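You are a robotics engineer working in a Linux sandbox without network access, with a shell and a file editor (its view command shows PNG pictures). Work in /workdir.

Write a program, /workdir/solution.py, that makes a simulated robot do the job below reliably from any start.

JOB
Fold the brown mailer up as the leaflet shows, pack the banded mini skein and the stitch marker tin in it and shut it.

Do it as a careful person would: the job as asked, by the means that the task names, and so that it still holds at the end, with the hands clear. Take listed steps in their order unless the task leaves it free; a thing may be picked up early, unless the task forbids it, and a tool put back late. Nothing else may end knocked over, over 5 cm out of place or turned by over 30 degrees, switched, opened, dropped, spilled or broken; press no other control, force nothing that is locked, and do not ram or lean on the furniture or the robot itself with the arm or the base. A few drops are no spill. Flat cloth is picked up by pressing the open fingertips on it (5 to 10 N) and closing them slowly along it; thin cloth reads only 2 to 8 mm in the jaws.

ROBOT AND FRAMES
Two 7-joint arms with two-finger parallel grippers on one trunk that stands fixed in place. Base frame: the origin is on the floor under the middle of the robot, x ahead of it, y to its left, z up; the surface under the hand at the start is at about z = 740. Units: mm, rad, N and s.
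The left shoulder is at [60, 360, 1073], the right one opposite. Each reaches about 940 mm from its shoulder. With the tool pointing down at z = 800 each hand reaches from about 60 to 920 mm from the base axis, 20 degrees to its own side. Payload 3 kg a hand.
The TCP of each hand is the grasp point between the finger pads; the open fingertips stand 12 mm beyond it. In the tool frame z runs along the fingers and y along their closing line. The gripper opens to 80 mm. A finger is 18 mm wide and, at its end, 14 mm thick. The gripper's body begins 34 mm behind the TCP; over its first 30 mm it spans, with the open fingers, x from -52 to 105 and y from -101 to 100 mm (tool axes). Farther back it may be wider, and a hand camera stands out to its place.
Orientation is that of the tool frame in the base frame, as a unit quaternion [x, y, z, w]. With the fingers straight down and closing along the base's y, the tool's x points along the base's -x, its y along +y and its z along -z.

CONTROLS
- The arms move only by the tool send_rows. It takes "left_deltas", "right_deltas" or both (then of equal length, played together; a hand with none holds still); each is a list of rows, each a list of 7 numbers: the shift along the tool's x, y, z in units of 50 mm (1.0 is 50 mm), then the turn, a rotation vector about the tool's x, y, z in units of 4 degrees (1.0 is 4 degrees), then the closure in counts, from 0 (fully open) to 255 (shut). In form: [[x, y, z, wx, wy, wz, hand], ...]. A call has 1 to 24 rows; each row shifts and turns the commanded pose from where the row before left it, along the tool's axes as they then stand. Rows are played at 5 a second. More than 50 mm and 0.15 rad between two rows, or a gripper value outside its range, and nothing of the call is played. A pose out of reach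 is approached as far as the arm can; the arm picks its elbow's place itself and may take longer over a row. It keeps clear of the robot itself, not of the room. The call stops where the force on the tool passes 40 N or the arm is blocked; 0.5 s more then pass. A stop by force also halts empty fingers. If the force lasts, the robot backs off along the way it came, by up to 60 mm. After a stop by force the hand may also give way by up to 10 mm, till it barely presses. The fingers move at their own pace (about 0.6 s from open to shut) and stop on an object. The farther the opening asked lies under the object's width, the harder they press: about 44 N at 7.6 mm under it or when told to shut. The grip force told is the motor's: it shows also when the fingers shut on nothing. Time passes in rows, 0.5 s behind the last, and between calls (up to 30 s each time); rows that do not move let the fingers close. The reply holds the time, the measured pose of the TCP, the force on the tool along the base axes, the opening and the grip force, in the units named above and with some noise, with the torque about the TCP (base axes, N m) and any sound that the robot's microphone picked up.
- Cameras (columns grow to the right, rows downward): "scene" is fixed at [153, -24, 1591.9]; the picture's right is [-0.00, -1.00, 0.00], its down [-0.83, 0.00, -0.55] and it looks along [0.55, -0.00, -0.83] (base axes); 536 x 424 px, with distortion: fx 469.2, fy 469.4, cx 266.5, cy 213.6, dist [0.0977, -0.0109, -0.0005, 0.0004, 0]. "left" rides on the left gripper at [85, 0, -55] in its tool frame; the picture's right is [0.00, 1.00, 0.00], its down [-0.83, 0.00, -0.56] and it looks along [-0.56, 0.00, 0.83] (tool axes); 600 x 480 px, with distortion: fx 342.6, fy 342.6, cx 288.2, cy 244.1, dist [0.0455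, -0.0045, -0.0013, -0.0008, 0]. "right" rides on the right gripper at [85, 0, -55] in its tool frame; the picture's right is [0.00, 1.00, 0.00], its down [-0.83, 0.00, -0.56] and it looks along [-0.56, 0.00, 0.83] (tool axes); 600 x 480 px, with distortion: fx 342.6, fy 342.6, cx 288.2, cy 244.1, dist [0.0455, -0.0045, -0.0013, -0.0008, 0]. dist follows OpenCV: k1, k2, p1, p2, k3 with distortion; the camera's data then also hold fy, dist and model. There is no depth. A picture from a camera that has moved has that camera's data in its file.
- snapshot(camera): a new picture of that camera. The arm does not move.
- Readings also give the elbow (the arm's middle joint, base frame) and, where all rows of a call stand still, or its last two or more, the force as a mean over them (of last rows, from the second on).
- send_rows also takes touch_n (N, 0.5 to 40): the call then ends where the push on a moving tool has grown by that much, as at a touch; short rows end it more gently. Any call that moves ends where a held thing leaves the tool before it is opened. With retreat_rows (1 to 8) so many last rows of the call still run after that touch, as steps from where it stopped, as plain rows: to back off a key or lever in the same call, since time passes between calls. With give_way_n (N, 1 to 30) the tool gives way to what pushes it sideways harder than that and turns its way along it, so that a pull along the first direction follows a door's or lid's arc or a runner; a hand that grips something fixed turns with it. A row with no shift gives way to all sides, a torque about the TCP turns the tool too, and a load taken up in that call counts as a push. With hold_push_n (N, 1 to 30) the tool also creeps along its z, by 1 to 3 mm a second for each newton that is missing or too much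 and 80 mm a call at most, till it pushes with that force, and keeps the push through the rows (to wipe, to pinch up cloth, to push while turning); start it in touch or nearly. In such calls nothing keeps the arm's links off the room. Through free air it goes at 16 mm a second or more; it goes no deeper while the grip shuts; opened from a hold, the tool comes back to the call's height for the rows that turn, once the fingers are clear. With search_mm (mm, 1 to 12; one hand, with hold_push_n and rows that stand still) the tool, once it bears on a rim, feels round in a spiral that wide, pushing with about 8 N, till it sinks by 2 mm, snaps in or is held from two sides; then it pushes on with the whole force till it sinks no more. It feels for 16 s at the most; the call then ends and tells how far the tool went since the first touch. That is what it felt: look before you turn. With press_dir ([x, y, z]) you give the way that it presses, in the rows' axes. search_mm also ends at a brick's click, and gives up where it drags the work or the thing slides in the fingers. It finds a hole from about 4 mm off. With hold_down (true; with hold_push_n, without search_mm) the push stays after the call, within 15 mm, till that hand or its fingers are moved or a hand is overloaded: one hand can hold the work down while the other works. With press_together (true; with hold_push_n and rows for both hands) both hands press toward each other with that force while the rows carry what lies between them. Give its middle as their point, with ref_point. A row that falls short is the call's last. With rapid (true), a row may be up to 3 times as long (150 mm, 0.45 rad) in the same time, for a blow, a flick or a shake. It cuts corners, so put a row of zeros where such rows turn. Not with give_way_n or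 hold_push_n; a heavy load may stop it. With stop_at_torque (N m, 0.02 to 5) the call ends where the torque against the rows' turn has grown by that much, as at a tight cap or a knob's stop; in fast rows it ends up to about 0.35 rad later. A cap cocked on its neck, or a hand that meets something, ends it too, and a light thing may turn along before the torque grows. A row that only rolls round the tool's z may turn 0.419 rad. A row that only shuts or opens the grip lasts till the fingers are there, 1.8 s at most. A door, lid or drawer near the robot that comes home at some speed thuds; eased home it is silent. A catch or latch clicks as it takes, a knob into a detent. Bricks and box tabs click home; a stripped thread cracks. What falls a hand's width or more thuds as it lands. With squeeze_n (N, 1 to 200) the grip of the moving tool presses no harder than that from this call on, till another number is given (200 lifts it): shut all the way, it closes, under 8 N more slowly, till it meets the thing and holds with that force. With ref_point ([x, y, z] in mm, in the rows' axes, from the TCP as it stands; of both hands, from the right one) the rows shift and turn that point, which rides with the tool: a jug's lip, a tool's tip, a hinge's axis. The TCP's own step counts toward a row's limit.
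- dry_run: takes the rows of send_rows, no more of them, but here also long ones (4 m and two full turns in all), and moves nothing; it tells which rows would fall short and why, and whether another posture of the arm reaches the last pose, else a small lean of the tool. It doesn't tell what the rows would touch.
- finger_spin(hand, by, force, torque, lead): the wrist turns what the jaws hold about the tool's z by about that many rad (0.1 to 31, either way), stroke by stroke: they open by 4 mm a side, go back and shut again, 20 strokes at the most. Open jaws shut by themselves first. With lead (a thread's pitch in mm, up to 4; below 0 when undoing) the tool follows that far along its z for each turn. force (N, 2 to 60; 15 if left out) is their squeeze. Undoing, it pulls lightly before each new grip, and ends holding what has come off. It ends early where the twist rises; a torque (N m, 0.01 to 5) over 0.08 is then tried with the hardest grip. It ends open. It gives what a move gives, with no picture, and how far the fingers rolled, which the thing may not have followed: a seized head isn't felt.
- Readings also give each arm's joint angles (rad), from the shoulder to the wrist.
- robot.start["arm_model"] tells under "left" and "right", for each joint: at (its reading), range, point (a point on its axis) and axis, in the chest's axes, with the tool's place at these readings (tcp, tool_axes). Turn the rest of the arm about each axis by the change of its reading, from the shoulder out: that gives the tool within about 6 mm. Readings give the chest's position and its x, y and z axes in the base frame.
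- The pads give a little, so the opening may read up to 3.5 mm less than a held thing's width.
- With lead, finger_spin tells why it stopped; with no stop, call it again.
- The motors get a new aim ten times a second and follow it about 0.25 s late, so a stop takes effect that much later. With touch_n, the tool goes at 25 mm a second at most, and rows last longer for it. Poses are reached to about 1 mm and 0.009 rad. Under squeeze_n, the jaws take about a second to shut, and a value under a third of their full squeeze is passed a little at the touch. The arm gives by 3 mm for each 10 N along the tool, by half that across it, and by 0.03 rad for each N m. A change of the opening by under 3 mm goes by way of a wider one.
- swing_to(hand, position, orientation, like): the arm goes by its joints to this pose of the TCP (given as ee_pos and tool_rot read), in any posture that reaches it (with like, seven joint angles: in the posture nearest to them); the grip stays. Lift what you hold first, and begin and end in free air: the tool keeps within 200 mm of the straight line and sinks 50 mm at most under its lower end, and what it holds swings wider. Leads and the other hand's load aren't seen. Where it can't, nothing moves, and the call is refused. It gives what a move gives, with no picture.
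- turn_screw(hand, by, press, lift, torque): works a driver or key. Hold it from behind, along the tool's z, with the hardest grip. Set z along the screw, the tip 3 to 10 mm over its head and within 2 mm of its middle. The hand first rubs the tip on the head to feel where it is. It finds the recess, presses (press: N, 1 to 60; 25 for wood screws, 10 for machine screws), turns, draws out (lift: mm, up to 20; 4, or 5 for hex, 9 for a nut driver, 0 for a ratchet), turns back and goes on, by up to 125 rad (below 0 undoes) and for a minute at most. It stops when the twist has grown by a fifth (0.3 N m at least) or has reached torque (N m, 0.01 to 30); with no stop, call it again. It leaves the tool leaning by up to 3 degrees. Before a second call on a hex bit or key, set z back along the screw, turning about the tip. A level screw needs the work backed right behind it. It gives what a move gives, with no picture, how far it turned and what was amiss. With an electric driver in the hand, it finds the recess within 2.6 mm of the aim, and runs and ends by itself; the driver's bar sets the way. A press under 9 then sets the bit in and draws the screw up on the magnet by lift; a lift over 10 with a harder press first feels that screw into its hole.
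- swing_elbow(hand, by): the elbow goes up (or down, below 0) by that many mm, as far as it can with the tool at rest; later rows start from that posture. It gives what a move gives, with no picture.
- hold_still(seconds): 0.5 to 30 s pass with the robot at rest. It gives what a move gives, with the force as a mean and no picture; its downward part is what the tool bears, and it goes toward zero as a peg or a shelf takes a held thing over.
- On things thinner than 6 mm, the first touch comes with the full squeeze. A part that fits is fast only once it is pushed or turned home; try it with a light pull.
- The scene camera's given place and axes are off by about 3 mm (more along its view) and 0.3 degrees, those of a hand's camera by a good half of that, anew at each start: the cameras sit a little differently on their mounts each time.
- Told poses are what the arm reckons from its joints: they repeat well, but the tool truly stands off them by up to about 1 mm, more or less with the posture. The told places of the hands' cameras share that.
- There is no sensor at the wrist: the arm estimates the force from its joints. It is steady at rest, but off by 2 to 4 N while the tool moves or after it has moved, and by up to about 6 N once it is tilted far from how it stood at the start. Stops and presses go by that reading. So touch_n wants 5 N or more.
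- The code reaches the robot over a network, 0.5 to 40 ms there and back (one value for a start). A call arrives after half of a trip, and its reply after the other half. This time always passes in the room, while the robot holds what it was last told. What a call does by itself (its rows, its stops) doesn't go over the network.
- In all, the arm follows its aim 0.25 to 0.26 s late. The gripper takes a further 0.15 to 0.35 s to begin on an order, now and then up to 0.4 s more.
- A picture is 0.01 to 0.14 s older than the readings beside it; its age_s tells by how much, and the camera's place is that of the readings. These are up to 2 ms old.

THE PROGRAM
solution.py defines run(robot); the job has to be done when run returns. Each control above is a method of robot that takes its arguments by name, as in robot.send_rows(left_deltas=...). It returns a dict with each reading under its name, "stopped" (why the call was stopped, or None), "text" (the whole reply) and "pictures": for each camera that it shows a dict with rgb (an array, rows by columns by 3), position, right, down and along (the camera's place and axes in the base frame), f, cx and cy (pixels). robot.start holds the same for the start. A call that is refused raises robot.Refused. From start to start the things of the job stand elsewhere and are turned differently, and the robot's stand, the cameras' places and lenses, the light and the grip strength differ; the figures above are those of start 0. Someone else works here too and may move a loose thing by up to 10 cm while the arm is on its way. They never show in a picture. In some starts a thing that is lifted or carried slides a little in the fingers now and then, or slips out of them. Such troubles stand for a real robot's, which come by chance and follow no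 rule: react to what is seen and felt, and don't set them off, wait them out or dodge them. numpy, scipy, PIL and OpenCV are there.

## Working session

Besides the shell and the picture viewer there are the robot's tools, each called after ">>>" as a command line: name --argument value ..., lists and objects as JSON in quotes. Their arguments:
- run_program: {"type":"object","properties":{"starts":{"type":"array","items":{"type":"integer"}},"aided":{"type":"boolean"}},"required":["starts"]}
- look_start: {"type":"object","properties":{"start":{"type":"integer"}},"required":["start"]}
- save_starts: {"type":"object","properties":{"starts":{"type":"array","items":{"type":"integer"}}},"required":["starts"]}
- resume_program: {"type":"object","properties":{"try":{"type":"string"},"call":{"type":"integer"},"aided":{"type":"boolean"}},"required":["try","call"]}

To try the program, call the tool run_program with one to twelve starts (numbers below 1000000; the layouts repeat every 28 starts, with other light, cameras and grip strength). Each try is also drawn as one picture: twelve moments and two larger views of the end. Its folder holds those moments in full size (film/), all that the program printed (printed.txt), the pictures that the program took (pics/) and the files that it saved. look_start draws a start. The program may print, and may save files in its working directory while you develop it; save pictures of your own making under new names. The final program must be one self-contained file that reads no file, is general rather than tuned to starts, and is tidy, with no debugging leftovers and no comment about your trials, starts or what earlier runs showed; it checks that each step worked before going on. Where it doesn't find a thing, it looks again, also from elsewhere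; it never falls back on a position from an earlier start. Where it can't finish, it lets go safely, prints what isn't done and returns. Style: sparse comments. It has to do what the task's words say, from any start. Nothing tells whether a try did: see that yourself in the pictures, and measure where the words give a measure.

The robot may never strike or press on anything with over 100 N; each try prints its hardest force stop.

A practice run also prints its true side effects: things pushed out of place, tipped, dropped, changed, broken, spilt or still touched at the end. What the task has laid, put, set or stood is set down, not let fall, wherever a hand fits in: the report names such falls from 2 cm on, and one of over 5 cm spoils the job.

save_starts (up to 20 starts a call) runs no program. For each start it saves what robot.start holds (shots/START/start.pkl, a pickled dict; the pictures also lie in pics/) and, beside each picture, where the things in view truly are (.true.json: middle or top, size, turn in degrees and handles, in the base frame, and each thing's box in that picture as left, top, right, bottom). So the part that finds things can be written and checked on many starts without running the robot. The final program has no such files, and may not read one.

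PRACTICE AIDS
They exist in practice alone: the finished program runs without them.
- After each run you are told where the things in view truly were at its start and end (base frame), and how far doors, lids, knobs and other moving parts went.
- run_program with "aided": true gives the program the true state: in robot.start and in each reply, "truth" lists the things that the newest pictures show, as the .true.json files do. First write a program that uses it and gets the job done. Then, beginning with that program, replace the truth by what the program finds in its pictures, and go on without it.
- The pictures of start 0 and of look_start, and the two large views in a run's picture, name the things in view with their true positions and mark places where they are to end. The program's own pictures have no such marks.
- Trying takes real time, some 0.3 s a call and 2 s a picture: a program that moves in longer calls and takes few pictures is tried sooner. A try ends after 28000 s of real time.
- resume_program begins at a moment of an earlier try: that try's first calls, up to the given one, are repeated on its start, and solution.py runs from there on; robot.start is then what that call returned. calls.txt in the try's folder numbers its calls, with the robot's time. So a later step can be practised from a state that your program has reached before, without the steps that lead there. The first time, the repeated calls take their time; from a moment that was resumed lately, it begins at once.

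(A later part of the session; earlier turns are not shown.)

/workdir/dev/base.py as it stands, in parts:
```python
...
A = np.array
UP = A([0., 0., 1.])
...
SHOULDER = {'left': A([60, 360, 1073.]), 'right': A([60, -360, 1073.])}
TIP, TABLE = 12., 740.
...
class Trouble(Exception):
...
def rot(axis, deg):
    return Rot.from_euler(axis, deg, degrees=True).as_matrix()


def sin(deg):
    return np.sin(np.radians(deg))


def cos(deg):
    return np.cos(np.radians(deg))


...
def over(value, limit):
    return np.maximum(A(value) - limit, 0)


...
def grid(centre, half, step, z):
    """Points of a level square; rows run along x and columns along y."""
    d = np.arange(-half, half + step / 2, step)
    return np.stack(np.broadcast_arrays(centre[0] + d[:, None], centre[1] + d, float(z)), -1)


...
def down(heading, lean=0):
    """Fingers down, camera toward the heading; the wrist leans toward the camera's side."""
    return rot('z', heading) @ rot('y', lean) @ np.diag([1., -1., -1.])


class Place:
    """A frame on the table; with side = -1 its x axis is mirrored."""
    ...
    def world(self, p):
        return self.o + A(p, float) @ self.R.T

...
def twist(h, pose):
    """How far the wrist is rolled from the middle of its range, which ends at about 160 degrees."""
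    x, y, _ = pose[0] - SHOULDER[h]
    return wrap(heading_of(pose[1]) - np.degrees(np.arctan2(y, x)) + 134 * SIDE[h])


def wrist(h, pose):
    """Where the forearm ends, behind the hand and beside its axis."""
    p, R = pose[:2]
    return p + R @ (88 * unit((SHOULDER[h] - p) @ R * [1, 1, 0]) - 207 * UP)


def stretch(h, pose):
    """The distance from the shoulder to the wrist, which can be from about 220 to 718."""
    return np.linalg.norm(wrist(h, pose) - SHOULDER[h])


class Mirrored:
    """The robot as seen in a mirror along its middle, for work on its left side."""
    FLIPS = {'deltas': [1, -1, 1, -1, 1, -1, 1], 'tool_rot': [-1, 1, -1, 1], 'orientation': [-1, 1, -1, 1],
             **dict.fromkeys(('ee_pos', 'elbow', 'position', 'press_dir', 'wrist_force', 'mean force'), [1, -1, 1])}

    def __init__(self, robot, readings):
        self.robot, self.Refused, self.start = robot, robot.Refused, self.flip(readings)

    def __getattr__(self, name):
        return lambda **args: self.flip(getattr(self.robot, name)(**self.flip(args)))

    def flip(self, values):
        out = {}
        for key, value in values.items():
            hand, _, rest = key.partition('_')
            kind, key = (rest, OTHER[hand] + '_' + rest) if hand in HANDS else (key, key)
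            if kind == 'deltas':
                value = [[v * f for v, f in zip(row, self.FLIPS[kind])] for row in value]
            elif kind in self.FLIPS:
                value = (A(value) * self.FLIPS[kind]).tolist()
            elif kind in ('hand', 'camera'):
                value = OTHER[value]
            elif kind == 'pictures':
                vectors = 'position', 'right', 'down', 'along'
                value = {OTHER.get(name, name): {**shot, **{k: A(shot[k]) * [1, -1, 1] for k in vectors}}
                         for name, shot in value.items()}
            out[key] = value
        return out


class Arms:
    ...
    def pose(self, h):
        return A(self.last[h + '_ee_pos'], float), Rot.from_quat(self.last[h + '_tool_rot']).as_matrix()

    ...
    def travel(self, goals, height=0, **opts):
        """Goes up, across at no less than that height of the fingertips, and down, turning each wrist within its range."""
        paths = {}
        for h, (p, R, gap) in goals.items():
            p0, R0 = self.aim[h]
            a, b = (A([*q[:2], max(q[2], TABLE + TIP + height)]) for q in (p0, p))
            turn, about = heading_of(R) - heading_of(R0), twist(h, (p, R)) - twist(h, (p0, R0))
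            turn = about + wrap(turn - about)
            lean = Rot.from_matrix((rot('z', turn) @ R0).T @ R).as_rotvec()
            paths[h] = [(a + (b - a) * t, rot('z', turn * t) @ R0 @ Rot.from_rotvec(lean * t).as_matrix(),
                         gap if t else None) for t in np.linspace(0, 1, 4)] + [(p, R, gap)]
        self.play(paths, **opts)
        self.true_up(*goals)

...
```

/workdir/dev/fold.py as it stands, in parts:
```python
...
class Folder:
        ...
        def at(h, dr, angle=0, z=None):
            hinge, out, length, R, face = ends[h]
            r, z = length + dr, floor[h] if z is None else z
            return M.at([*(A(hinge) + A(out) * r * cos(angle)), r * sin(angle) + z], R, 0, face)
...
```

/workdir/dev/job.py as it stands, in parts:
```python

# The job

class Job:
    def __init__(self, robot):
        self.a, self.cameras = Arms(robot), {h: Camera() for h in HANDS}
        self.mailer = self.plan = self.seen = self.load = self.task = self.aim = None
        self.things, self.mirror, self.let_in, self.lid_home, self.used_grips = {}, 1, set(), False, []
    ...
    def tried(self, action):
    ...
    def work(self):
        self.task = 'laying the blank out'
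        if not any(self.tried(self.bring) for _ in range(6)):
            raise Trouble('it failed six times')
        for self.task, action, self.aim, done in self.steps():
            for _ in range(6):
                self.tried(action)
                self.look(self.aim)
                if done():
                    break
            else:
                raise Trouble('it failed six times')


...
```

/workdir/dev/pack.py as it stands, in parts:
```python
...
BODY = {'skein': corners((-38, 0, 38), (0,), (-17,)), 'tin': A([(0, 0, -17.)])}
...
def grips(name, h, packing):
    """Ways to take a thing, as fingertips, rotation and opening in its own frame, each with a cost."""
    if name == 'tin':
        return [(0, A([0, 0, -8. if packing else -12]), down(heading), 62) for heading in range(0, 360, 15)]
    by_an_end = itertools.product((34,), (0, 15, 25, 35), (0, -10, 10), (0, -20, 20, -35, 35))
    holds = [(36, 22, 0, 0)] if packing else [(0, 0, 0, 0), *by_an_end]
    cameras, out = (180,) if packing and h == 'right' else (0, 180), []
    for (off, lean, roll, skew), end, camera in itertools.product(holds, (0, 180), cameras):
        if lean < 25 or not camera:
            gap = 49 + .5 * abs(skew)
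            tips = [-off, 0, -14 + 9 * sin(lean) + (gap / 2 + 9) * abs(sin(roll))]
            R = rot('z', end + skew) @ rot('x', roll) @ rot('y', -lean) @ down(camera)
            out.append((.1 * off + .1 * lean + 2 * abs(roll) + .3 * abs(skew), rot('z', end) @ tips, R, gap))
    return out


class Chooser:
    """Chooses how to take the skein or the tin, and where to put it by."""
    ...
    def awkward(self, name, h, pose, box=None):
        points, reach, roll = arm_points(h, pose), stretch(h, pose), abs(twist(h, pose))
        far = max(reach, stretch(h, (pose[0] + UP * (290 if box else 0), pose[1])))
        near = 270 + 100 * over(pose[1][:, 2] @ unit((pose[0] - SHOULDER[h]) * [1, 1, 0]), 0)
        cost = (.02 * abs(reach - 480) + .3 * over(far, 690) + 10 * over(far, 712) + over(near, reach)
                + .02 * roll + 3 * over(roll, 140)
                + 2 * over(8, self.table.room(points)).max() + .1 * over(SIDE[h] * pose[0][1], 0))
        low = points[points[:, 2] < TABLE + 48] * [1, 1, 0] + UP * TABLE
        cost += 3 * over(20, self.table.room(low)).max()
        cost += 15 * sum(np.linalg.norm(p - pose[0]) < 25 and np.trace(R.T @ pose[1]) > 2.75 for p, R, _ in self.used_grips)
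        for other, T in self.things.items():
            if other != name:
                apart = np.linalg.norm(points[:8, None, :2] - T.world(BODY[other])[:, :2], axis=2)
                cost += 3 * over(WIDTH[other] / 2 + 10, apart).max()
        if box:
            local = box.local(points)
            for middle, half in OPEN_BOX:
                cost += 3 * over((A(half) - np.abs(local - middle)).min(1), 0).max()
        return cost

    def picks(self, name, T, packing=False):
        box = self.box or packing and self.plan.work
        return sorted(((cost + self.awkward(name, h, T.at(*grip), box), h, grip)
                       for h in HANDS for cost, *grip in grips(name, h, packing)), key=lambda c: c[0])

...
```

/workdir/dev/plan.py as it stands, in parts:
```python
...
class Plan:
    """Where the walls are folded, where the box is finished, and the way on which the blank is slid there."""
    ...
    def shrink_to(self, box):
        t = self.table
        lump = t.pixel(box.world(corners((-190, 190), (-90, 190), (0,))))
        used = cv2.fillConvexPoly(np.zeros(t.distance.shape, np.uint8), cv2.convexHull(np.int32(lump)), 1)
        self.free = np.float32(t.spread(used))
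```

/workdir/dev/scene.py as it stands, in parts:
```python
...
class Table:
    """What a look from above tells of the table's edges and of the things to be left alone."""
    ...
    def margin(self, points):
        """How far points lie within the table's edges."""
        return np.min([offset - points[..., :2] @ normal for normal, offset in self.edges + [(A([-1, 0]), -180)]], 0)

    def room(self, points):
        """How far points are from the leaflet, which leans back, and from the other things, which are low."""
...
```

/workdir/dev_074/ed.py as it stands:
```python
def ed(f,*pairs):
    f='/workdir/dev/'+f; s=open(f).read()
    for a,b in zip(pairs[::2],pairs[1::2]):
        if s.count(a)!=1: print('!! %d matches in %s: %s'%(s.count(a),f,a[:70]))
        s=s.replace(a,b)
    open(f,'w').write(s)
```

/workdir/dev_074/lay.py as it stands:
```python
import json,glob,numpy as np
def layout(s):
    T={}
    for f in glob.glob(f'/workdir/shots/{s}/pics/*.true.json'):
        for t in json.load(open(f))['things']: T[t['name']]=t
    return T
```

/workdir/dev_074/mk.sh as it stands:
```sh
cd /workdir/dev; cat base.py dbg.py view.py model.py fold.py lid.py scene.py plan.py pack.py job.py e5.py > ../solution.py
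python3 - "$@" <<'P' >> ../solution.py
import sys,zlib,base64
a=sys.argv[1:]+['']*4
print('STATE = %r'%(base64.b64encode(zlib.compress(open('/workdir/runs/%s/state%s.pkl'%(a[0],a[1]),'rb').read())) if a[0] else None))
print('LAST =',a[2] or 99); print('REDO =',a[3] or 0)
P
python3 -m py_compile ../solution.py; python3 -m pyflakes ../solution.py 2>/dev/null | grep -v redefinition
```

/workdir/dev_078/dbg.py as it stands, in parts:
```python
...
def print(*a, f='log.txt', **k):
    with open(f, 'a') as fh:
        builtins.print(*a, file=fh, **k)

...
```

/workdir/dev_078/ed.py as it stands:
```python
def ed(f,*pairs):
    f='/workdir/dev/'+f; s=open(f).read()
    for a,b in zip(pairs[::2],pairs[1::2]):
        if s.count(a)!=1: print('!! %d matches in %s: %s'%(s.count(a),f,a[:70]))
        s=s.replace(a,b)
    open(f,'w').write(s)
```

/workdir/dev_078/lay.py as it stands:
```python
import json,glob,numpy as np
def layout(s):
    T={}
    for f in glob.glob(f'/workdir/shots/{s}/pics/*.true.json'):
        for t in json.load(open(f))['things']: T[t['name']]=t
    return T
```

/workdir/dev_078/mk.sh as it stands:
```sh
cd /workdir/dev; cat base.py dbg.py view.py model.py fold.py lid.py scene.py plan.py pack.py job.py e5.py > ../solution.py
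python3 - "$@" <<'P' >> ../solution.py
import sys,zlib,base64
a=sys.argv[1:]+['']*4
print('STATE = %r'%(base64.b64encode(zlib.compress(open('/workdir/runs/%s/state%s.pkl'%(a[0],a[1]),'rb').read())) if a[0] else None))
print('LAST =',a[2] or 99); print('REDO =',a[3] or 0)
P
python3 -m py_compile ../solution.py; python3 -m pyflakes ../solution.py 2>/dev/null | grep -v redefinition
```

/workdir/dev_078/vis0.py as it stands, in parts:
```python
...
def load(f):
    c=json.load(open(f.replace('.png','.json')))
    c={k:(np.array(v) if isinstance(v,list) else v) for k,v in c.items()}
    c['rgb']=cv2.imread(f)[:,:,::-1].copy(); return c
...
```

```bash
cd /workdir; grep -v DRIFT runs/099_start389268/log.txt | sed -n '1,22p' | cut -c1-130; echo ...; grep -v DRIFT runs/099_start389268/log.txt | sed -n '/STEP 8/,$p' | grep -v let_go | head -40 | cut -c1-170; echo; grep "passed its limit" runs/099_*/log.txt | cut -c1-170
```

```text
1 3s overview l(690 330 379.9)w80.0 r(691 -171 379.9)w80.0  
4 6s overview l(411 400 380.1)w80.0 r(410 -171 380.2)w80.0  
7 13s stand l(304 651 290.1)w80.0  
9 18s take r(434 -263 60.5)w80.0  
11 19s take r(431 -263 35.4)w62.0  
12 21s take r(430 -263 5.6)w62.0  
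13 24s take r(430 -263 5.6)w46.4  
ASTRAY tin 0
15 25s take r(430 -263 20.3)w46.4  
16 29s set_down r(775 -238 31.1)w46.4  
17 31s set_down r(775 -238 5.4)w46.4  
18 32s set_down r(775 -238 5.4)w47.2  
19 33s set_down r(775 -238 5.5)w68.0  
20 34s set_down r(775 -238 29.3)w68.0  
21 39s stand l(434 426 290.1)w80.0 r(435 -426 289.4)w68.0  
24 44s slide l(526 192 41.2)w0.0 r(602 -206 40.6)w0.0  
27 46s cage l(528 192 8.2)w0.0 r(599 -207 8.4)w0.0  
28 46s cage l(528 192 4.4)w0.0 r(599 -208 4.8)w0.0  
29 50s feel_table l(528 192 0.7)w0.0  touch
30 51s feel_table l(528 192 2.1)w0.0  
31 55s feel_table r(599 -208 0.2)w0.0  touch
32 56s feel_table r(599 -208 1.5)w0.0  
...
STEP 8 packing the tin after call 286
287 564s stand l(304 651 290.0)w80.0  
289 569s take r(774 -237 64.1)w79.6  
Hitch: the tin was moved
298 582s stand l(461 124 270.1)w80.0 r(407 -250 270.4)w79.6  
LOOK  x 501 y -72 yaw -98
304 590s stand l(304 651 290.6)w80.0  
306 596s take r(828 -242 64.0)w79.6  
Hitch: the tin was moved
315 608s stand l(460 124 270.9)w80.0 r(407 -249 270.5)w79.6  
LOOK  x 501 y -72 yaw -98
320 616s stand l(303 651 289.9)w80.0  
322 620s take r(844 -247 269.9)w79.6  right hand out of reach, approached as far as the arm can: row 13 (row 13: the arm is stretched; short by 26.0 mm and 0.017 rad)
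Hitch: out of reach: row 13 (row 13: the arm is stretched; short by 26.0 mm and 0.017 rad)
329 630s stand l(460 124 270.5)w80.0 r(407 -249 270.0)w79.6  
LOOK  x 501 y -72 yaw -98
334 636s overview l(690 330 380.0)w80.0 r(691 -170 379.6)w79.6  
337 639s overview l(411 400 380.3)w80.0 r(410 -170 379.2)w79.6  
340 643s stand l(460 124 270.3)w80.0 r(407 -248 269.4)w79.6  
LOOK  x 501 y -72 yaw -98
345 650s stand l(303 651 290.3)w80.0  
347 655s take r(843 -250 268.9)w79.6  right hand out of reach, approached as far as the arm can: row 13 (row 13: the arm is stretched; short by 28.0 mm and 0.035 rad)
Hitch: out of reach: row 13 (row 13: the arm is stretched; short by 28.0 mm and 0.035 rad)
354 661s stand l(315 616 298.5)w80.0 r(829 -250 279.3)w79.6  right hand out of reach, approached as far as the arm can: row 2 (row 2: joint 4 at its end (1 is at the shou
357 668s stand l(459 123 269.7)w80.0 r(407 -248 269.7)w79.6  
LOOK  x 501 y -72 yaw -98
362 675s overview l(689 331 380.1)w80.0 r(690 -171 380.2)w79.6  
365 678s overview l(410 401 380.8)w80.0 r(410 -170 379.5)w79.6  
368 681s stand l(460 123 270.1)w80.0 r(407 -249 270.0)w79.6  
LOOK  x 501 y -72 yaw -98
373 689s stand l(304 651 290.0)w80.0  
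375 694s take r(842 -247 269.7)w79.6  right hand out of reach, approached as far as the arm can: row 13 (row 13: the arm is stretched; short by 30.0 mm and 0.07 rad)
Hitch: out of reach: row 13 (row 13: the arm is stretched; short by 30.0 mm and 0.07 rad)
382 704s stand l(459 123 270.5)w80.0 r(407 -246 269.8)w79.6  
LOOK  x 501 y -72 yaw -98
388 711s overview l(690 330 379.0)w80.0 r(690 -170 379.2)w79.6  
391 714s overview l(411 400 380.1)w80.0 r(411 -170 378.9)w79.6  
395 719s stand l(459 124 270.0)w80.0 r(406 -249 270.3)w79.6  
LOOK  x 501 y -72 yaw -98
400 727s stand l(304 652 290.7)w80.0  

runs/099_start320858/log.txt:58 106s buckle l(266 -60 5.6)w0.0 r(700 -131 0.5)w0.0  stopped in row 3 (right hand): the force on the tool passed its limit at 40 N (the rea
runs/099_start320858/log.txt:Hitch: stopped in row 3 (right hand): the force on the tool passed its limit at 40 N (the readings are from after the stop); the commanded po
runs/099_start389268/log.txt:36 64s cage l(435 133 2.1)w0.0 r(587 -224 0.4)w0.2  stopped in row 2 (right hand): the force on the tool passed its limit at 40 N (the readin
runs/099_start389268/log.txt:47 81s feel_table l(432 144 0.7)w12.2  stopped in row 12 (left hand): the force on the tool passed its limit at 40 N (the readings are from a
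runs/099_start412337/log.txt:188 391s feel_table r(466 -357 0.6)w5.4  stopped in row 11 (right hand): the force on the tool passed its limit at 40 N (the readings are fro
```

View /workdir/runs/099_start389268/film.png

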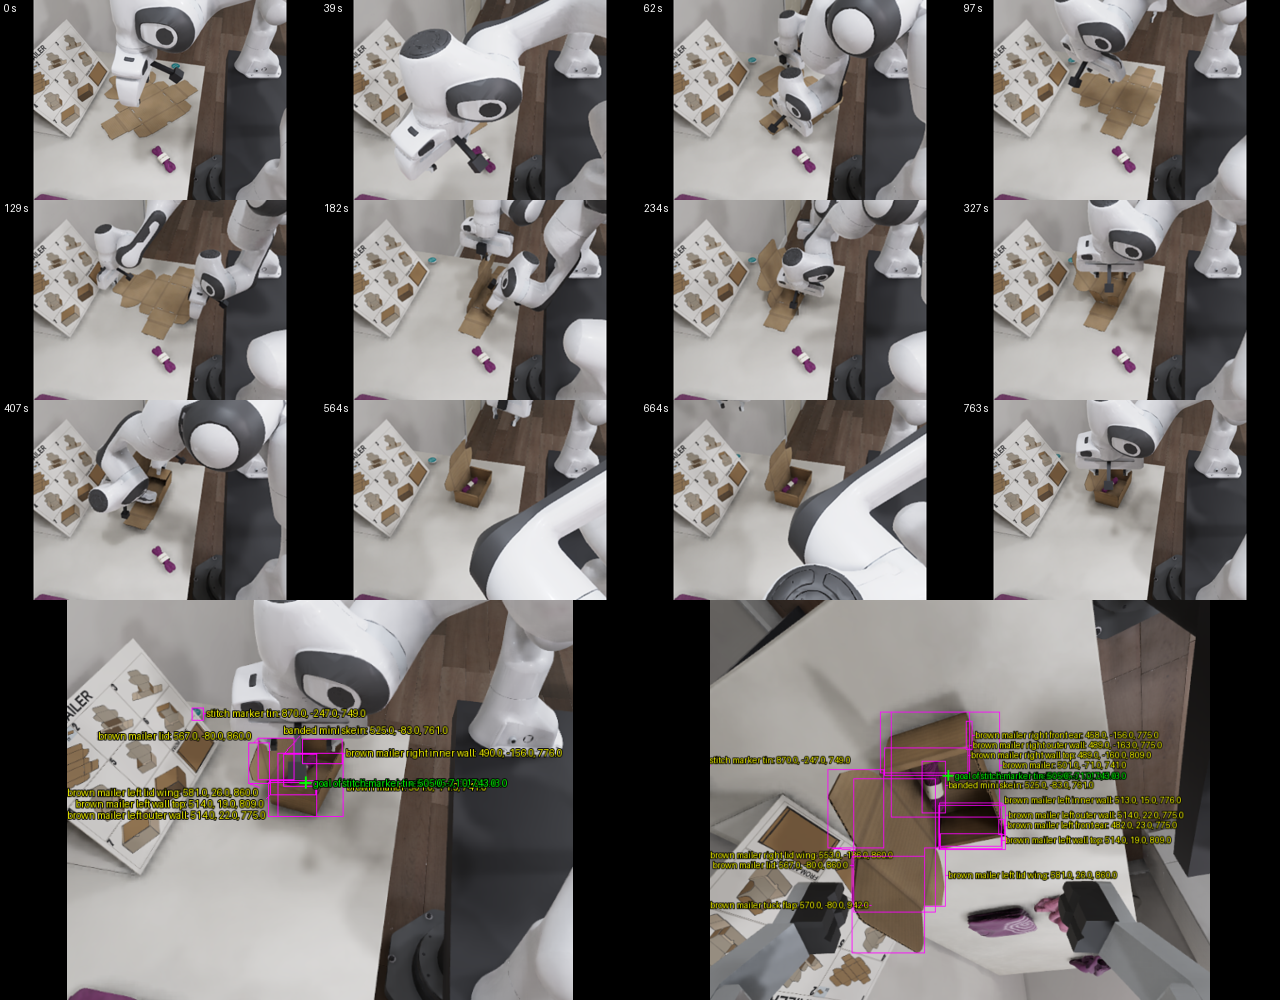

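```bash
cd /workdir/dev && python3 - <<'P'
from ed import ed
ed('base.py', '''class Mirrored:''', '''def lowered(h, pose, floor):
    """The pose brought down as far as the arm's length asks, though not under the floor."""
    p, (x, y, z) = pose[0], wrist(h, pose) - SHOULDER[h]
    return p - UP * min(over(z, np.sqrt(over(705 ** 2, x * x + y * y))), over(p[2], floor)), *pose[1:]


class Mirrored:''',
'''            paths[h] = [(a + (b - a) * t, rot('z', turn * t) @ R0 @ Rot.from_rotvec(lean * t).as_matrix(),
                         gap if t else None) for t in np.linspace(0, 1, 4)] + [(p, R, gap)]
''', '''            across = [(a + (b - a) * t, rot('z', turn * t) @ R0 @ Rot.from_rotvec(lean * t).as_matrix(),
                       gap if t else None) for t in np.linspace(0, 1, 4)]
            paths[h] = [lowered(h, pose, min(p0[2], p[2])) for pose in across] + [(p, R, gap)]
''')
ed('pack.py', '''        return [(0, A([0, 0, -8. if packing else -12]), down(heading), 62) for heading in range(0, 360, 15)]
''', '''        depth, leans = (8, [0]) if packing else (12, [0, 15, -15, -25, -35])
        return [(.3 * abs(lean), UP * (7 * sin(abs(lean)) - depth), down(heading, lean), 62)
                for lean in leans for heading in range(0, 360, 15)]
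''')
P
cat env.py | head -40; cat plan.py
```

```text
import sys,pickle,glob,time; sys.path.insert(0,'/workdir/dev')
import os
for f in ('base','view','model','fold','lid','scene','plan','pack'):
    if os.path.exists('/workdir/dev/%s.py'%f): exec(open('/workdir/dev/%s.py'%f).read())
np.set_printoptions(precision=1,suppress=True,linewidth=200)
from lay import layout
def survey(d):
    pics=pickle.load(open(d+'/survey.pkl','rb'))
    for i,(h,r) in enumerate(pics):
        if 'left_ee_pos' in r: continue
        for k,y in zip(HANDS,(380,-130)):
            p,R,_=Place([0,0,740],0).at([640 if i<2 else 400,y,380],down(180,-18))
            r.update({k+'_ee_pos':p,k+'_tool_rot':Rot.from_matrix(R).as_quat(),k+'_width':80,k+'_elbow':[150,-360*SIDE[k],1390]})
    white={h:colour_cast([r['pictures'][h]['rgb'] for k,r in pics if k==h]) for h in HANDS}
    return [View(r['pictures'][h],r,white[h]) for h,r in pics]
def sheet(ims,n,path='/tmp/m.png'):
    ims=[np.clip(i,0,255).astype(np.uint8) for i in ims]; ims=[i if i.ndim==3 else np.dstack([i]*3) for i in ims]
    while len(ims)%n: ims.append(ims[0]*0)
    cv2.imwrite(path,np.vstack([np.hstack(ims[i:i+n]) for i in range(0,len(ims),n)])[:,:,::-1])
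def flipviews(V):
    for v in V: v.eye=v.eye*[1,-1,1]; v.P=v.P*[1,-1,1]
def draw_plan(T,P,th,label):
    im=T.rgb.copy(); im[np.abs(T.distance)<5]=(255,0,0); im[(P.free>0)&(P.free<5)]=(255,255,0)
    for W,c in ((P.flat,(0,0,255)),):
        m=Mailer(x=W.o[0],y=W.o[1],z=TABLE,yaw=W.yaw).mask(T.pixel,im.shape); cv2.drawContours(im,cv2.findContours(m,0,1)[0],-1,c,1)
    cv2.polylines(im,[np.int32(T.pixel(P.work.world(RIMS['base'][0])))],True,(0,255,0),1)
    for n,X in th.items():
        for p in T.pixel(X.world(BODY[n])): cv2.circle(im,tuple(map(int,p)),WIDTH[n]//8,(0,255,255),2)
    im=im[::-1,::-1][80:-75,20:-45].copy()
    cv2.putText(im,label,(5,20),0,.7,(255,255,0),2); return im
def looks(d):
    f=open(glob.glob('/workdir/runs/%s'%d)[0]+'/looks.pkl','rb'); o=[]
    while True:
        try: L=pickle.load(f)
        except EOFError: return o
        L['cam']={h:Camera() for h in HANDS}
        for h in HANDS: vars(L['cam'][h]).update(L['cams'][h] if 'cams' in L else dict(white=L['white'][h],card=L['card'][h]))
        L['views']=[View(*s,L['cam'][h]) for h,s in L['shots']]; o.append(L)
def overlay(v,m,c=(0,255,0),im=None):
    im=v.rgb.copy() if im is None else im


# Choosing where to work

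NOTCHES = {'front': [(1, 0, 139), (0, -1, 56)], 'back': [(1, 0, 139), (0, 1, 56)],
           'tuck': [(1, 0, 82.2), (.336, .942, 233.2)]}
OUTLINE = np.unique(np.vstack([outline for outline, _ in RIMS.values()]), axis=0)
WALL_ROOM = [corners((-60, 10), (-280, 0), (25,)), corners((-45, 10), (0, 312), (0,))]
SIDE_ROOM = [corners((-275, 275), (-125, 95), (8,)), corners((-345, 345), (-30, 20), (28,))]
WALL_HEADROOM = [corners(range(-130, 79, 52), (280, 324), (46,)), corners((-45, 12), (358,), (55,)),
                 corners((-45, -5), (382,), (96,)), (260, 280, 135)]
LID_HEADROOM = [corners((-310, -250, -190), (228,), (105,)), corners((-25, 25, 75), (310,), (220,))]


def notch(M, which, clear, z):
    """The shut fingers in a notch of the flat blank, that far from both of its edges."""
    side, edges, R = which[0], NOTCHES[which[1]], down(which[2])
    normals = A([[side * nx, ny] for nx, ny, _ in edges])
    reach = A([d for *_, d in edges]) + np.abs(normals @ R[:2, :2]) @ [9, 14] + clear
    return M.at([*np.linalg.solve(normals, reach), z], R, 0)


def best_stroke(way):
    """The two opposite notches by which the hands take the blank furthest along its way, and how far."""
    choices = []
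    for side, far, order, turn in itertools.product((-1, 1), ('back', 'tuck'), (1, -1), (90, 180)):
        pair, spare = dict(zip(HANDS[::order], [(side, 'front', 90 - side * turn), (-side, far, 270 - side * turn)])), []
        for W in way:
            poses = {h: notch(W, pair[h], 8, 0) for h in HANDS}
            spare.append(min(poses['left'][0][1] - poses['right'][0][1] - 170,
                             *[min(225 - abs(stretch(h, p) - 475), 140 - abs(twist(h, p))) for h, p in poses.items()]))
        n = next((i for i, v in enumerate(spare) if v < 0), len(way))
        choices.append((n, min(spare[:n + 1]), pair))
    return max(choices, key=lambda c: c[:2])[::2]


class Plan:
    """Where the walls are folded, where the box is finished, and the way on which the blank is slid there."""

    def __init__(self, table, start, sides=(1, -1)):
        self.table, self.start = table, start
        self.work = min((Place([x, side * y, TABLE], -90 - 8 * side, side)
                         for side in sides for x in range(480, 531, 10) for y in range(-250, -49, 20)), key=self.work_cost)
        if self.work.side > 0:
            self.flat = min((Place([x, y, TABLE], yaw) for x in range(350, 561, 10) for y in range(-290, -29, 20)
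                             for yaw in range(-115, -74, 5) if yaw >= -105 or y < -150), key=self.flat_cost)
            self.way = self.best_way()
            self.free = self.free_map()

    def work_cost(self, M):
        t, (x, y, _) = self.table, M.o
        return (abs(x - 500) + .3 * abs(M.side * y + 150) + .15 * np.linalg.norm(M.o - self.start.o) + 25 * (M.side < 0)
                + 5 * over(25, t.margin(M.world(RIMS['base'][0]))).max()
                + .3 * over(10, t.margin(M.world([(-245, 0, 0), (245, 0, 0)]))).sum()
                + 5 * over(25, t.room(M.world(np.vstack(SIDE_ROOM + LID_HEADROOM)))).max())

    def flat_cost(self, M):
        t = self.table
        far = stretch('right', M.at([-26, 300, 0], down(0)))
        room = t.room(M.world(np.vstack(WALL_ROOM + WALL_HEADROOM + [OUTLINE]))).min()
        left, right = M.world([(-26, -130, 0), (-26, 293, 0)]) - SHOULDER['right']
        apart = np.cross(unit(right * [1, 1, 0]), left)[2]
        return (.15 * np.linalg.norm(M.o - self.work.o) + .05 * np.linalg.norm(M.o - self.start.o) + .5 * abs(M.yaw + 98)
                + .3 * over(far, 660) + 5 * over(far, 695) + over(165, apart) + 5 * over(145, apart)
                + .3 * over(40, room) + 3 * over(15, room) + 3 * over(15, t.margin(M.world(RIMS['base'][0]))).max()
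                + .2 * over(10, t.margin(M.world([(-26, -135, 0), (-26, 298, 0)]))).sum())

    def way_by(self, spot):
        """Straight to the spot, round on it, and straight on."""
        turn = wrap(self.flat.yaw - self.start.yaw)
        stops = A([(*p[:2], self.start.yaw + turn * t)
                   for p, t in ((self.start.world(PIVOT), 0), (spot, 0), (spot, 1), (self.flat.world(PIVOT), 1))])
        way = [s for a, b in zip(stops, stops[1:])
               for s in np.linspace(a, b, int(np.linalg.norm((b - a) * [1, 1, 3]) / 17) + 2)[1:]]
        return [self.start] + [Place([x, y, TABLE] - rot('z', yaw) @ PIVOT, yaw) for x, y, yaw in way]

    def best_way(self):
        t, ends = self.table, A([M.world(PIVOT) for M in (self.start, self.flat)])
        spots = grid(ends.mean(0), 200, 20, TABLE).reshape(-1, 3)
        turns = np.linspace(0, wrap(self.flat.yaw - self.start.yaw), 30)
        shapes = A([(OUTLINE - PIVOT) @ rot('z', self.start.yaw + turn).T for turn in turns])
        swept = [spots[:, None] + shapes.reshape(-1, 3)]
        swept += [(end + (spots - end) * k)[:, None] + shape
                  for end, shape in zip(ends, shapes[[0, -1]]) for k in (.25, .5, .75)]
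        cost = (np.linalg.norm(spots[:, None] - ends, axis=2).sum(1)
                + .2 * np.linalg.norm(spots[:, :2] - [520, 0], axis=1) + 5 * over(130, t.margin(spots))
                + sum(w * over(25, t.room(s).min(1)) for w, s in zip([8] + [2] * 6, swept)))
        return self.way_by(spots[cost.argmin()])

    def free_map(self):
        """How far each point of the table is from where the blank and the hands will pass."""
        t = self.table
        used = np.zeros(t.distance.shape, np.uint8)
        fingers = np.vstack([corners((-163, 163), (-80, 80), (0,)), corners((-101, 101), (237,), (0,))])
        for W in self.way:
            used |= Mailer(**pose_of(W)).mask(t.pixel, used.shape)
            for finger in t.pixel(W.world(fingers)):
                cv2.circle(used, tuple(map(int, finger)), 5, 1, -1)
        for lump in ([self.flat.world(r) for r in WALL_ROOM] + [self.work.world(r) for r in SIDE_ROOM]
                     + [np.vstack([M.world(corners((-235, 235), (-70, 70), (0,))) for M in (self.flat, self.work)])]):
            cv2.fillConvexPoly(used, cv2.convexHull(np.int32(t.pixel(lump))), 1)
        return np.float32(t.spread(used))

    def shrink_to(self, box):
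        t = self.table
        lump = t.pixel(box.world(corners((-190, 190), (-90, 190), (0,))))
        used = cv2.fillConvexPoly(np.zeros(t.distance.shape, np.uint8), cv2.convexHull(np.int32(lump)), 1)
        self.free = np.float32(t.spread(used))
```

```bash
cd /workdir/dev && python3 - <<'P'
from ed import ed
ed('job.py', '''        if not any(self.tried(self.bring) for _ in range(6)):
            raise Trouble('it failed six times')
''','''        if not any(self.tried(self.bring) for _ in range(ATTEMPTS)):
            raise Trouble('it failed %d times' % ATTEMPTS)
''','''            for _ in range(6):
                self.tried(action)''','''            for _ in range(ATTEMPTS):
                self.tried(action)''','''                raise Trouble('it failed six times')
''','''                raise Trouble('it failed %d times' % ATTEMPTS)
''','''# The job

''','''# The job

ATTEMPTS = 8


''')
P
cd ..; sh dev/mk.sh 099_start389268 8 8
```

```text
(no output)
```

>>> resume_program --try "099_start389268" --call 319 --aided true

```text
start 389268: the program ran to its end; ended at 722 s after 67 calls; force stops 2, the hardest at 40 N; side effects: none; picture: runs/100_start389268/film.png
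truly, at the start (base frame, mm): brown mailer middle [485.0, 24.0, 741.0], turned -131.0 degrees; banded mini skein middle [382.0, 272.0, 752.0], turned 139.0 degrees; brown mailer inside top [488.0, 21.0, 743.0], turned -131.0 degrees; stitch marker tin middle [432.0, -263.0, 749.0], turned -127.0 degrees; brown mailer right lid wing middle [547.0, -170.0, 741.0], turned to 0.0 degrees (shut 90.0, open 0.0); brown mailer right back ear middle [476.0, -119.0, 741.0], turned to 0.0 degrees (shut 90.0, open 0.0); brown mailer left front ear middle [493.0, 166.0, 741.0], turned to -0.0 degrees (shut 90.0, open 0.0); brown mailer right inner wall middle [355.0, -128.0, 741.0], turned to 0.0 degrees (shut 90.0, open 0.0); brown mailer right wall top middle [378.0, -101.0, 741.0], turned to 0.0 degrees (shut 90.0, open 0.0); brown mailer lid middle [616.0, -89.0, 741.0], turned to -0.0 degrees (shut 90.0, open 0.0); brown mailer left wall top middle [591.0, 148.0, 741.0], turned to 0.0 degrees (shut 90.0, open 0.0); brown mailer front wall middle [418.0, 80.0, 741.0], turned to 0.0 degrees (shut 90.0, open 0.0); brown mailer tuck flap middle [679.0, -142.0, 741.0], turned to -0.0 degrees (shut 90.0, open 0.0); brown mailer left outer wall middle [567.0, 120.0, 741.0], turned to -0.0 degrees (shut 90.0, open 0.0); brown mailer right outer wall middle [402.0, -73.0, 741.0], turned to -0.0 degrees (shut 90.0, open 0.0); brown mailer left inner wall middle [614.0, 176.0, 741.0], turned to 0.0 degrees (shut 90.0, open 0.0)
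truly, at the end (base frame, mm): brown mailer middle [501.0, -71.0, 741.0], turned -98.0 degrees; banded mini skein middle [526.0, -83.0, 761.0]; brown mailer inside top [505.0, -71.0, 743.0], turned -98.0 degrees; stitch marker tin middle [498.0, -32.0, 752.0], turned 164.0 degrees; brown mailer left lid wing middle [581.0, 26.0, 860.0], turned to 1.4 degrees (shut 90.0, open 0.0); brown mailer right lid wing middle [553.0, -186.0, 860.0], turned to 0.1 degrees (shut 90.0, open 0.0); brown mailer left wall top middle [514.0, 19.0, 809.0], turned to 90.2 degrees (shut 90.0, open 0.0); brown mailer right wall top middle [489.0, -160.0, 809.0], turned to 90.0 degrees (shut 90.0, open 0.0); brown mailer tuck flap middle [570.0, -80.0, 942.0], turned to 15.3 degrees (shut 90.0, open 0.0); brown mailer left front ear middle [482.0, 23.0, 775.0], turned to 89.5 degrees (shut 90.0, open 0.0); brown mailer right front ear middle [458.0, -156.0, 775.0], turned to 89.5 degrees (shut 90.0, open 0.0); brown mailer left outer wall middle [514.0, 22.0, 775.0], turned to 89.6 degrees (shut 90.0, open 0.0); brown mailer right outer wall middle [489.0, -163.0, 775.0], turned to 89.6 degrees (shut 90.0, open 0.0); brown mailer left inner wall middle [513.0, 15.0, 776.0], turned to 89.2 degrees (shut 90.0, open 0.0); brown mailer right inner wall middle [490.0, -156.0, 776.0], turned to 89.4 degrees (shut 90.0, open 0.0); brown mailer lid middle [567.0, -80.0, 860.0], turned to -3.1 degrees (shut 90.0, open 0.0)
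truly, parts that move: brown mailer right lid wing turns from 90 (shut) to 0 (open) degrees: 0 at the start, 0 to 0.1 on the way, 0.1 at the end; brown mailer right back ear turns from 90 (shut) to 0 (open) degrees: 0 at the start, 0 to 139.5 on the way, 89.4 at the end; brown mailer left front ear turns from 90 (shut) to 0 (open) degrees: -0 at the start, -40.5 to 156.9 on the way, 89.5 at the end; brown mailer right inner wall turns from 90 (shut) to 0 (open) degrees: 0 at the start, 0 to 130.2 on the way, 89.4 at the end; brown mailer right wall top turns from 90 (shut) to 0 (open) degrees: 0 at the start, -4 to 91.3 on the way, 90 at the end; brown mailer lid turns from 90 (shut) to 0 (open) degrees: -0 at the start, -16.2 to 11.9 on the way, -3.1 at the end; brown mailer left wall top turns from 90 (shut) to 0 (open) degrees: 0 at the start, -3.8 to 96.9 on the way, 90.2 at the end; brown mailer front wall turns from 90 (shut) to 0 (open) degrees: 0 at the start, 0 to 151.4 on the way, 87.3 at the end
Hitch: the tin was moved
The mailer is folded, packed and shut.
```

```bash
cd /workdir; grep -v "DRIFT\|let_go" runs/100_*/log.txt | cut -c1-150 | head -60
```

```text
1 612s stand l(-187 -69 270.1)w80.0 r(188 -69 269.3)w79.6 lid=-3 tuck=15 lfe=90 rfe=90 lo=90 lt=90 li=89 ro=90 rt=90 ri=89 |M 501 -71 741 y-98 t0|S 52
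LOOK  -0.3 -0.7 -0.1 
STEP 8 packing the tin after call 5
6 618s stand l(-688 -295 289.7)w80.0 F=87 B=85 rbe=89  
8 624s take r(127 294 64.8)w79.6  
9 0s pic lbe=89  
Hitch: the tin was moved
18 637s stand l(-186 -69 268.7)w80.0 r(187 -69 269.9)w79.6  
LOOK  0.0 -0.7 -0.1 
24 646s stand l(-687 -296 290.2)w80.0  
26 651s take r(124 391 102.8)w79.6  
28 653s take r(123 389 36.2)w61.6  
29 655s take r(124 389 6.7)w61.6  
30 658s take r(124 389 6.6)w46.6  
ASTRAY tin 3
32 659s take r(124 388 21.0)w46.6 |T 869 -247 763 y-128 t0 
33 664s set_down r(137 343 31.6)w46.6 |T 822 -254 774 y-128 t0 
34 666s set_down r(137 343 6.5)w46.6 |T 823 -254 749 y-128 t0 
35 668s set_down r(137 343 6.5)w47.2  
36 669s set_down r(137 343 6.6)w68.2  
37 670s set_down r(137 343 30.9)w68.2  
38 671s stand l(-688 -295 290.0)w80.0  
40 676s take r(137 343 64.9)w80.0  
42 677s take r(136 344 38.8)w62.0  
43 680s take r(136 344 8.9)w62.0  
44 683s take r(136 344 9.1)w46.2  
ASTRAY tin 0
46 684s take r(136 344 24.0)w46.2 |T 823 -254 764 y-128 t0 
47 690s pack r(195 28 300.0)w46.2 |T 502 -268 1040 y173 t0 
48 693s pack r(206 -21 163.4)w46.2 |T 451 -272 903 y164 t0 
49 697s stand l(-187 -68 270.1)w80.0  
LOOK  -0.2 -0.7 0.0 
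52 701s stand l(-483 -135 290.5)w80.0  
54 706s pack r(-38 -23 42.6)w46.2 |T 483 -30 782 y164 t12 
55 707s set_down r(-38 -23 42.2)w46.2  
56 709s set_down r(-38 -23 17.7)w46.2 |T 483 -30 758 y164 t12 
57 711s set_down r(-37 -8 18.7)w46.2 |T 498 -33 758 y164 t12 
58 712s set_down r(-38 -8 18.6)w46.8  
59 713s set_down r(-38 -8 18.6)w54.0 |T 498 -32 752 y164 t0 
60 714s set_down r(-37 -9 43.5)w54.0  
61 716s pack r(171 -91 268.2)w54.0  
63 720s stand l(-187 -69 269.9)w80.0 r(189 -69 269.5)w80.0  
LOOK  -0.2 -0.9 -0.1 
The mailer is folded, packed and shut.
```

```bash
cd /workdir/dev; cat > mv.py <<'P'
import os; os.environ['OMP_NUM_THREADS']='1'
exec(open('/workdir/dev/env.py').read())
seen=set(); bad=0; n=0
for f in sorted(glob.glob('/workdir/runs/*/state7.pkl'))[::-1]:
    st=int(f.split('start')[1].split('/')[0])%28
    if st in seen: continue
    s=pickle.load(open(f,'rb'))
    if 'bare' not in s: continue
    seen.add(st)
    p=Plan.__new__(Plan); p.table=t=Table.__new__(Table); p.work=Place(*s['work']); t.leaflet=None
    t.points,t.edges,t.distance,t.bare=grid((650,0),800,4,TABLE),s['edges'],np.float32(s['distance']),np.float32(s['bare'])
    M=p.work; p.shrink_to(M); out=''
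    for name,v in s['things'].items():
        T0=Place(*v); out+=' | %s %d %d:'%(name,*T0.o[:2])
        for ang in range(0,360,45):
            T=Place(T0.o+[100*cos(ang),100*sin(ang),0],T0.yaw)
            if t.margin(T.o)<20 or t.room(T.world(BODY[name])[None]).min()<25: out+='  -'; continue
            th={k:Place(*w) for k,w in s['things'].items() if name=='skein' or k=='tin'}; th[name]=T
            c=Chooser(p,th,[],M); cost,h,g=c.picks(name,T,True)[0]; tag=''
            if cost>30: cost,h,g=c.picks(name,T)[0]; tag='p'
            pose=T.at(*g); ok=stretch(h,pose)<716 and abs(twist(h,pose))<155
            out+=' %s%d%s'%(tag,cost,'' if ok else 'X'); n+=1; bad+=not ok
    print(st,out)
print(n,bad)
P
python3 mv.py
```

```text
5  | skein 790 210:  -  - 9 7 6 7 14 p37 | tin 598 -510:  -  - 0 1  -  -  - 1
0  | skein 838 210: p44 p116 8 7 7 8 9 16 | tin 630 -366: 2 22 p6 p13 1  - 0 1
13  | skein 835 221:  -  -  - 9 9 10 p23 p78 | tin 630 -414: 2  - p78 p36 1 0 0 1
9  | skein 630 306: p2 9 p15 16 6 7 7 6 | tin 758 -318: p8 p87  - p58 p6  -  -  -
11  | skein 781 257:  -  - 7  - 5 6 8 p51 | tin 598 -494:  -  - 0 1 1  - 0 1
12  | skein 382 275: 6 7 8 9  - 9 7 6 | tin 774 -238: p15 p80  - p23 p7  -  -  -
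6  | skein 367 263: 7  - 9  -  -  - 7 6 | tin 774 -334: p47 p42 p23 p16 p6  -  -  -
2  | skein 793 110: p114X p34 p4 8 7 8 10 p78 | tin 630 -446: 2 11 p5 6 1  - 0 2
4  | skein 646 -334: p4 p20 p65 p57 p5 p1  - p2 | tin 646 226: 2  -  -  - 1 0 1 2
21  | skein 394 -658: 9 10 9 10  - 13  -  - | tin 678 2: p8  -  -  - p36 p100 p137  -
10  | skein 409 -586: 8 9 p3 p7 p4 9  - p0 | tin 710 -494: 6 p33  - 0 0 1 2 3
3  | skein 526 254: 9 28  - p4 8 7 8 8 | tin 774 -334:  - p184 p49 p16 p6  -  -  -
1  | skein 868 320:  -  - 12 8 8 8 9 p86 | tin 630 -334: 2 2 p6 p6  -  -  - 1
25  | skein 838 356:  -  - 10  - 8 9 11 p23 | tin 646 -334:  - 3 p6 p5  -  -  - 2
8  | skein 571 -613: 8 10 8 7 10  -  -  - | tin 694 -14: p14  -  - 1 p52 p161 p140  -
7  | skein 838 114:  -  - 10 9 p4 p10 p88 p124X | tin 598 -494:  - 1 0 1 1  - 0 1
24  | skein 822 82:  -  -  - 19 p3 p8 10 p28 | tin 694 114: 10 3  -  -  - 17 4 10
18  | skein 643 254: 8 8  - p2 8 8 7 8 | tin 774 -334: p47 p42 p23 p16 p6  -  -  -
22  | skein 448 350: 7  -  - p8  - 10 8 7 | tin 758 -302:  -  - p88 p15 p6  -  -  -
16  | skein 793 260:  -  - 8  - 6 6 8 p15 | tin 646 -382:  -  - p26 p81 1 0 0 2
17  | skein 844 29: p414X p139 p15 p20 8 14 p89 p404X | tin 710 98: p8 3 2  - 1 p8 20 p8
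26  | skein 614 306: p2  -  -  - p3 8 8 7 | tin 774 -334: p47 p42  - p28 p6  -  -  -
14  | skein 751 281: 9 p6 p10 29 7 6 7 8 | tin 486 226: 0 1 2  -  -  - 1 0
27  | skein 796 146: p108  - 8 6 6 7 p19 p21 | tin 742 18: p17 p8 3 2 p11 p30 p88 p117
15  | skein 806 210:  -  - 10 9 8 9 p19 p40 | tin 630 -382:  - p85 p57 p54 2 1 0 2
19  | skein 742 194: 13 8 7  - 6 6 7 8 | tin 630 -430: 2 p6 p6 p6 1  - 0 2
23  | skein 631 311: p2 p11 p45 p4 7 8 7 6 | tin 790 -286: p114X  -  - p64 p7  -  -  -
20  | skein 874 209:  -  -  - 8 7 8 10 p58 | tin 646 -382: 13  - p26 p81 1 0 0 2
324 5
```

```bash
cd /workdir/dev && python3 - <<'P'
from ed import ed
ed('pack.py', '''        cost = (.02 * abs(reach - 480) + .3 * over(far, 690) + 10 * over(far, 712) + over(near, reach)
                + .02 * roll + 3 * over(roll, 140)
''','''        cost = (.02 * abs(reach - 480) + .3 * over(far, 690) + 5 * over(far, 712) + 50 * over(reach, 712)
                + over(near, reach) + .02 * roll + 3 * over(roll, 140)
''')
P
cd ..; sh dev/mk.sh
```

```text
(no output)
```

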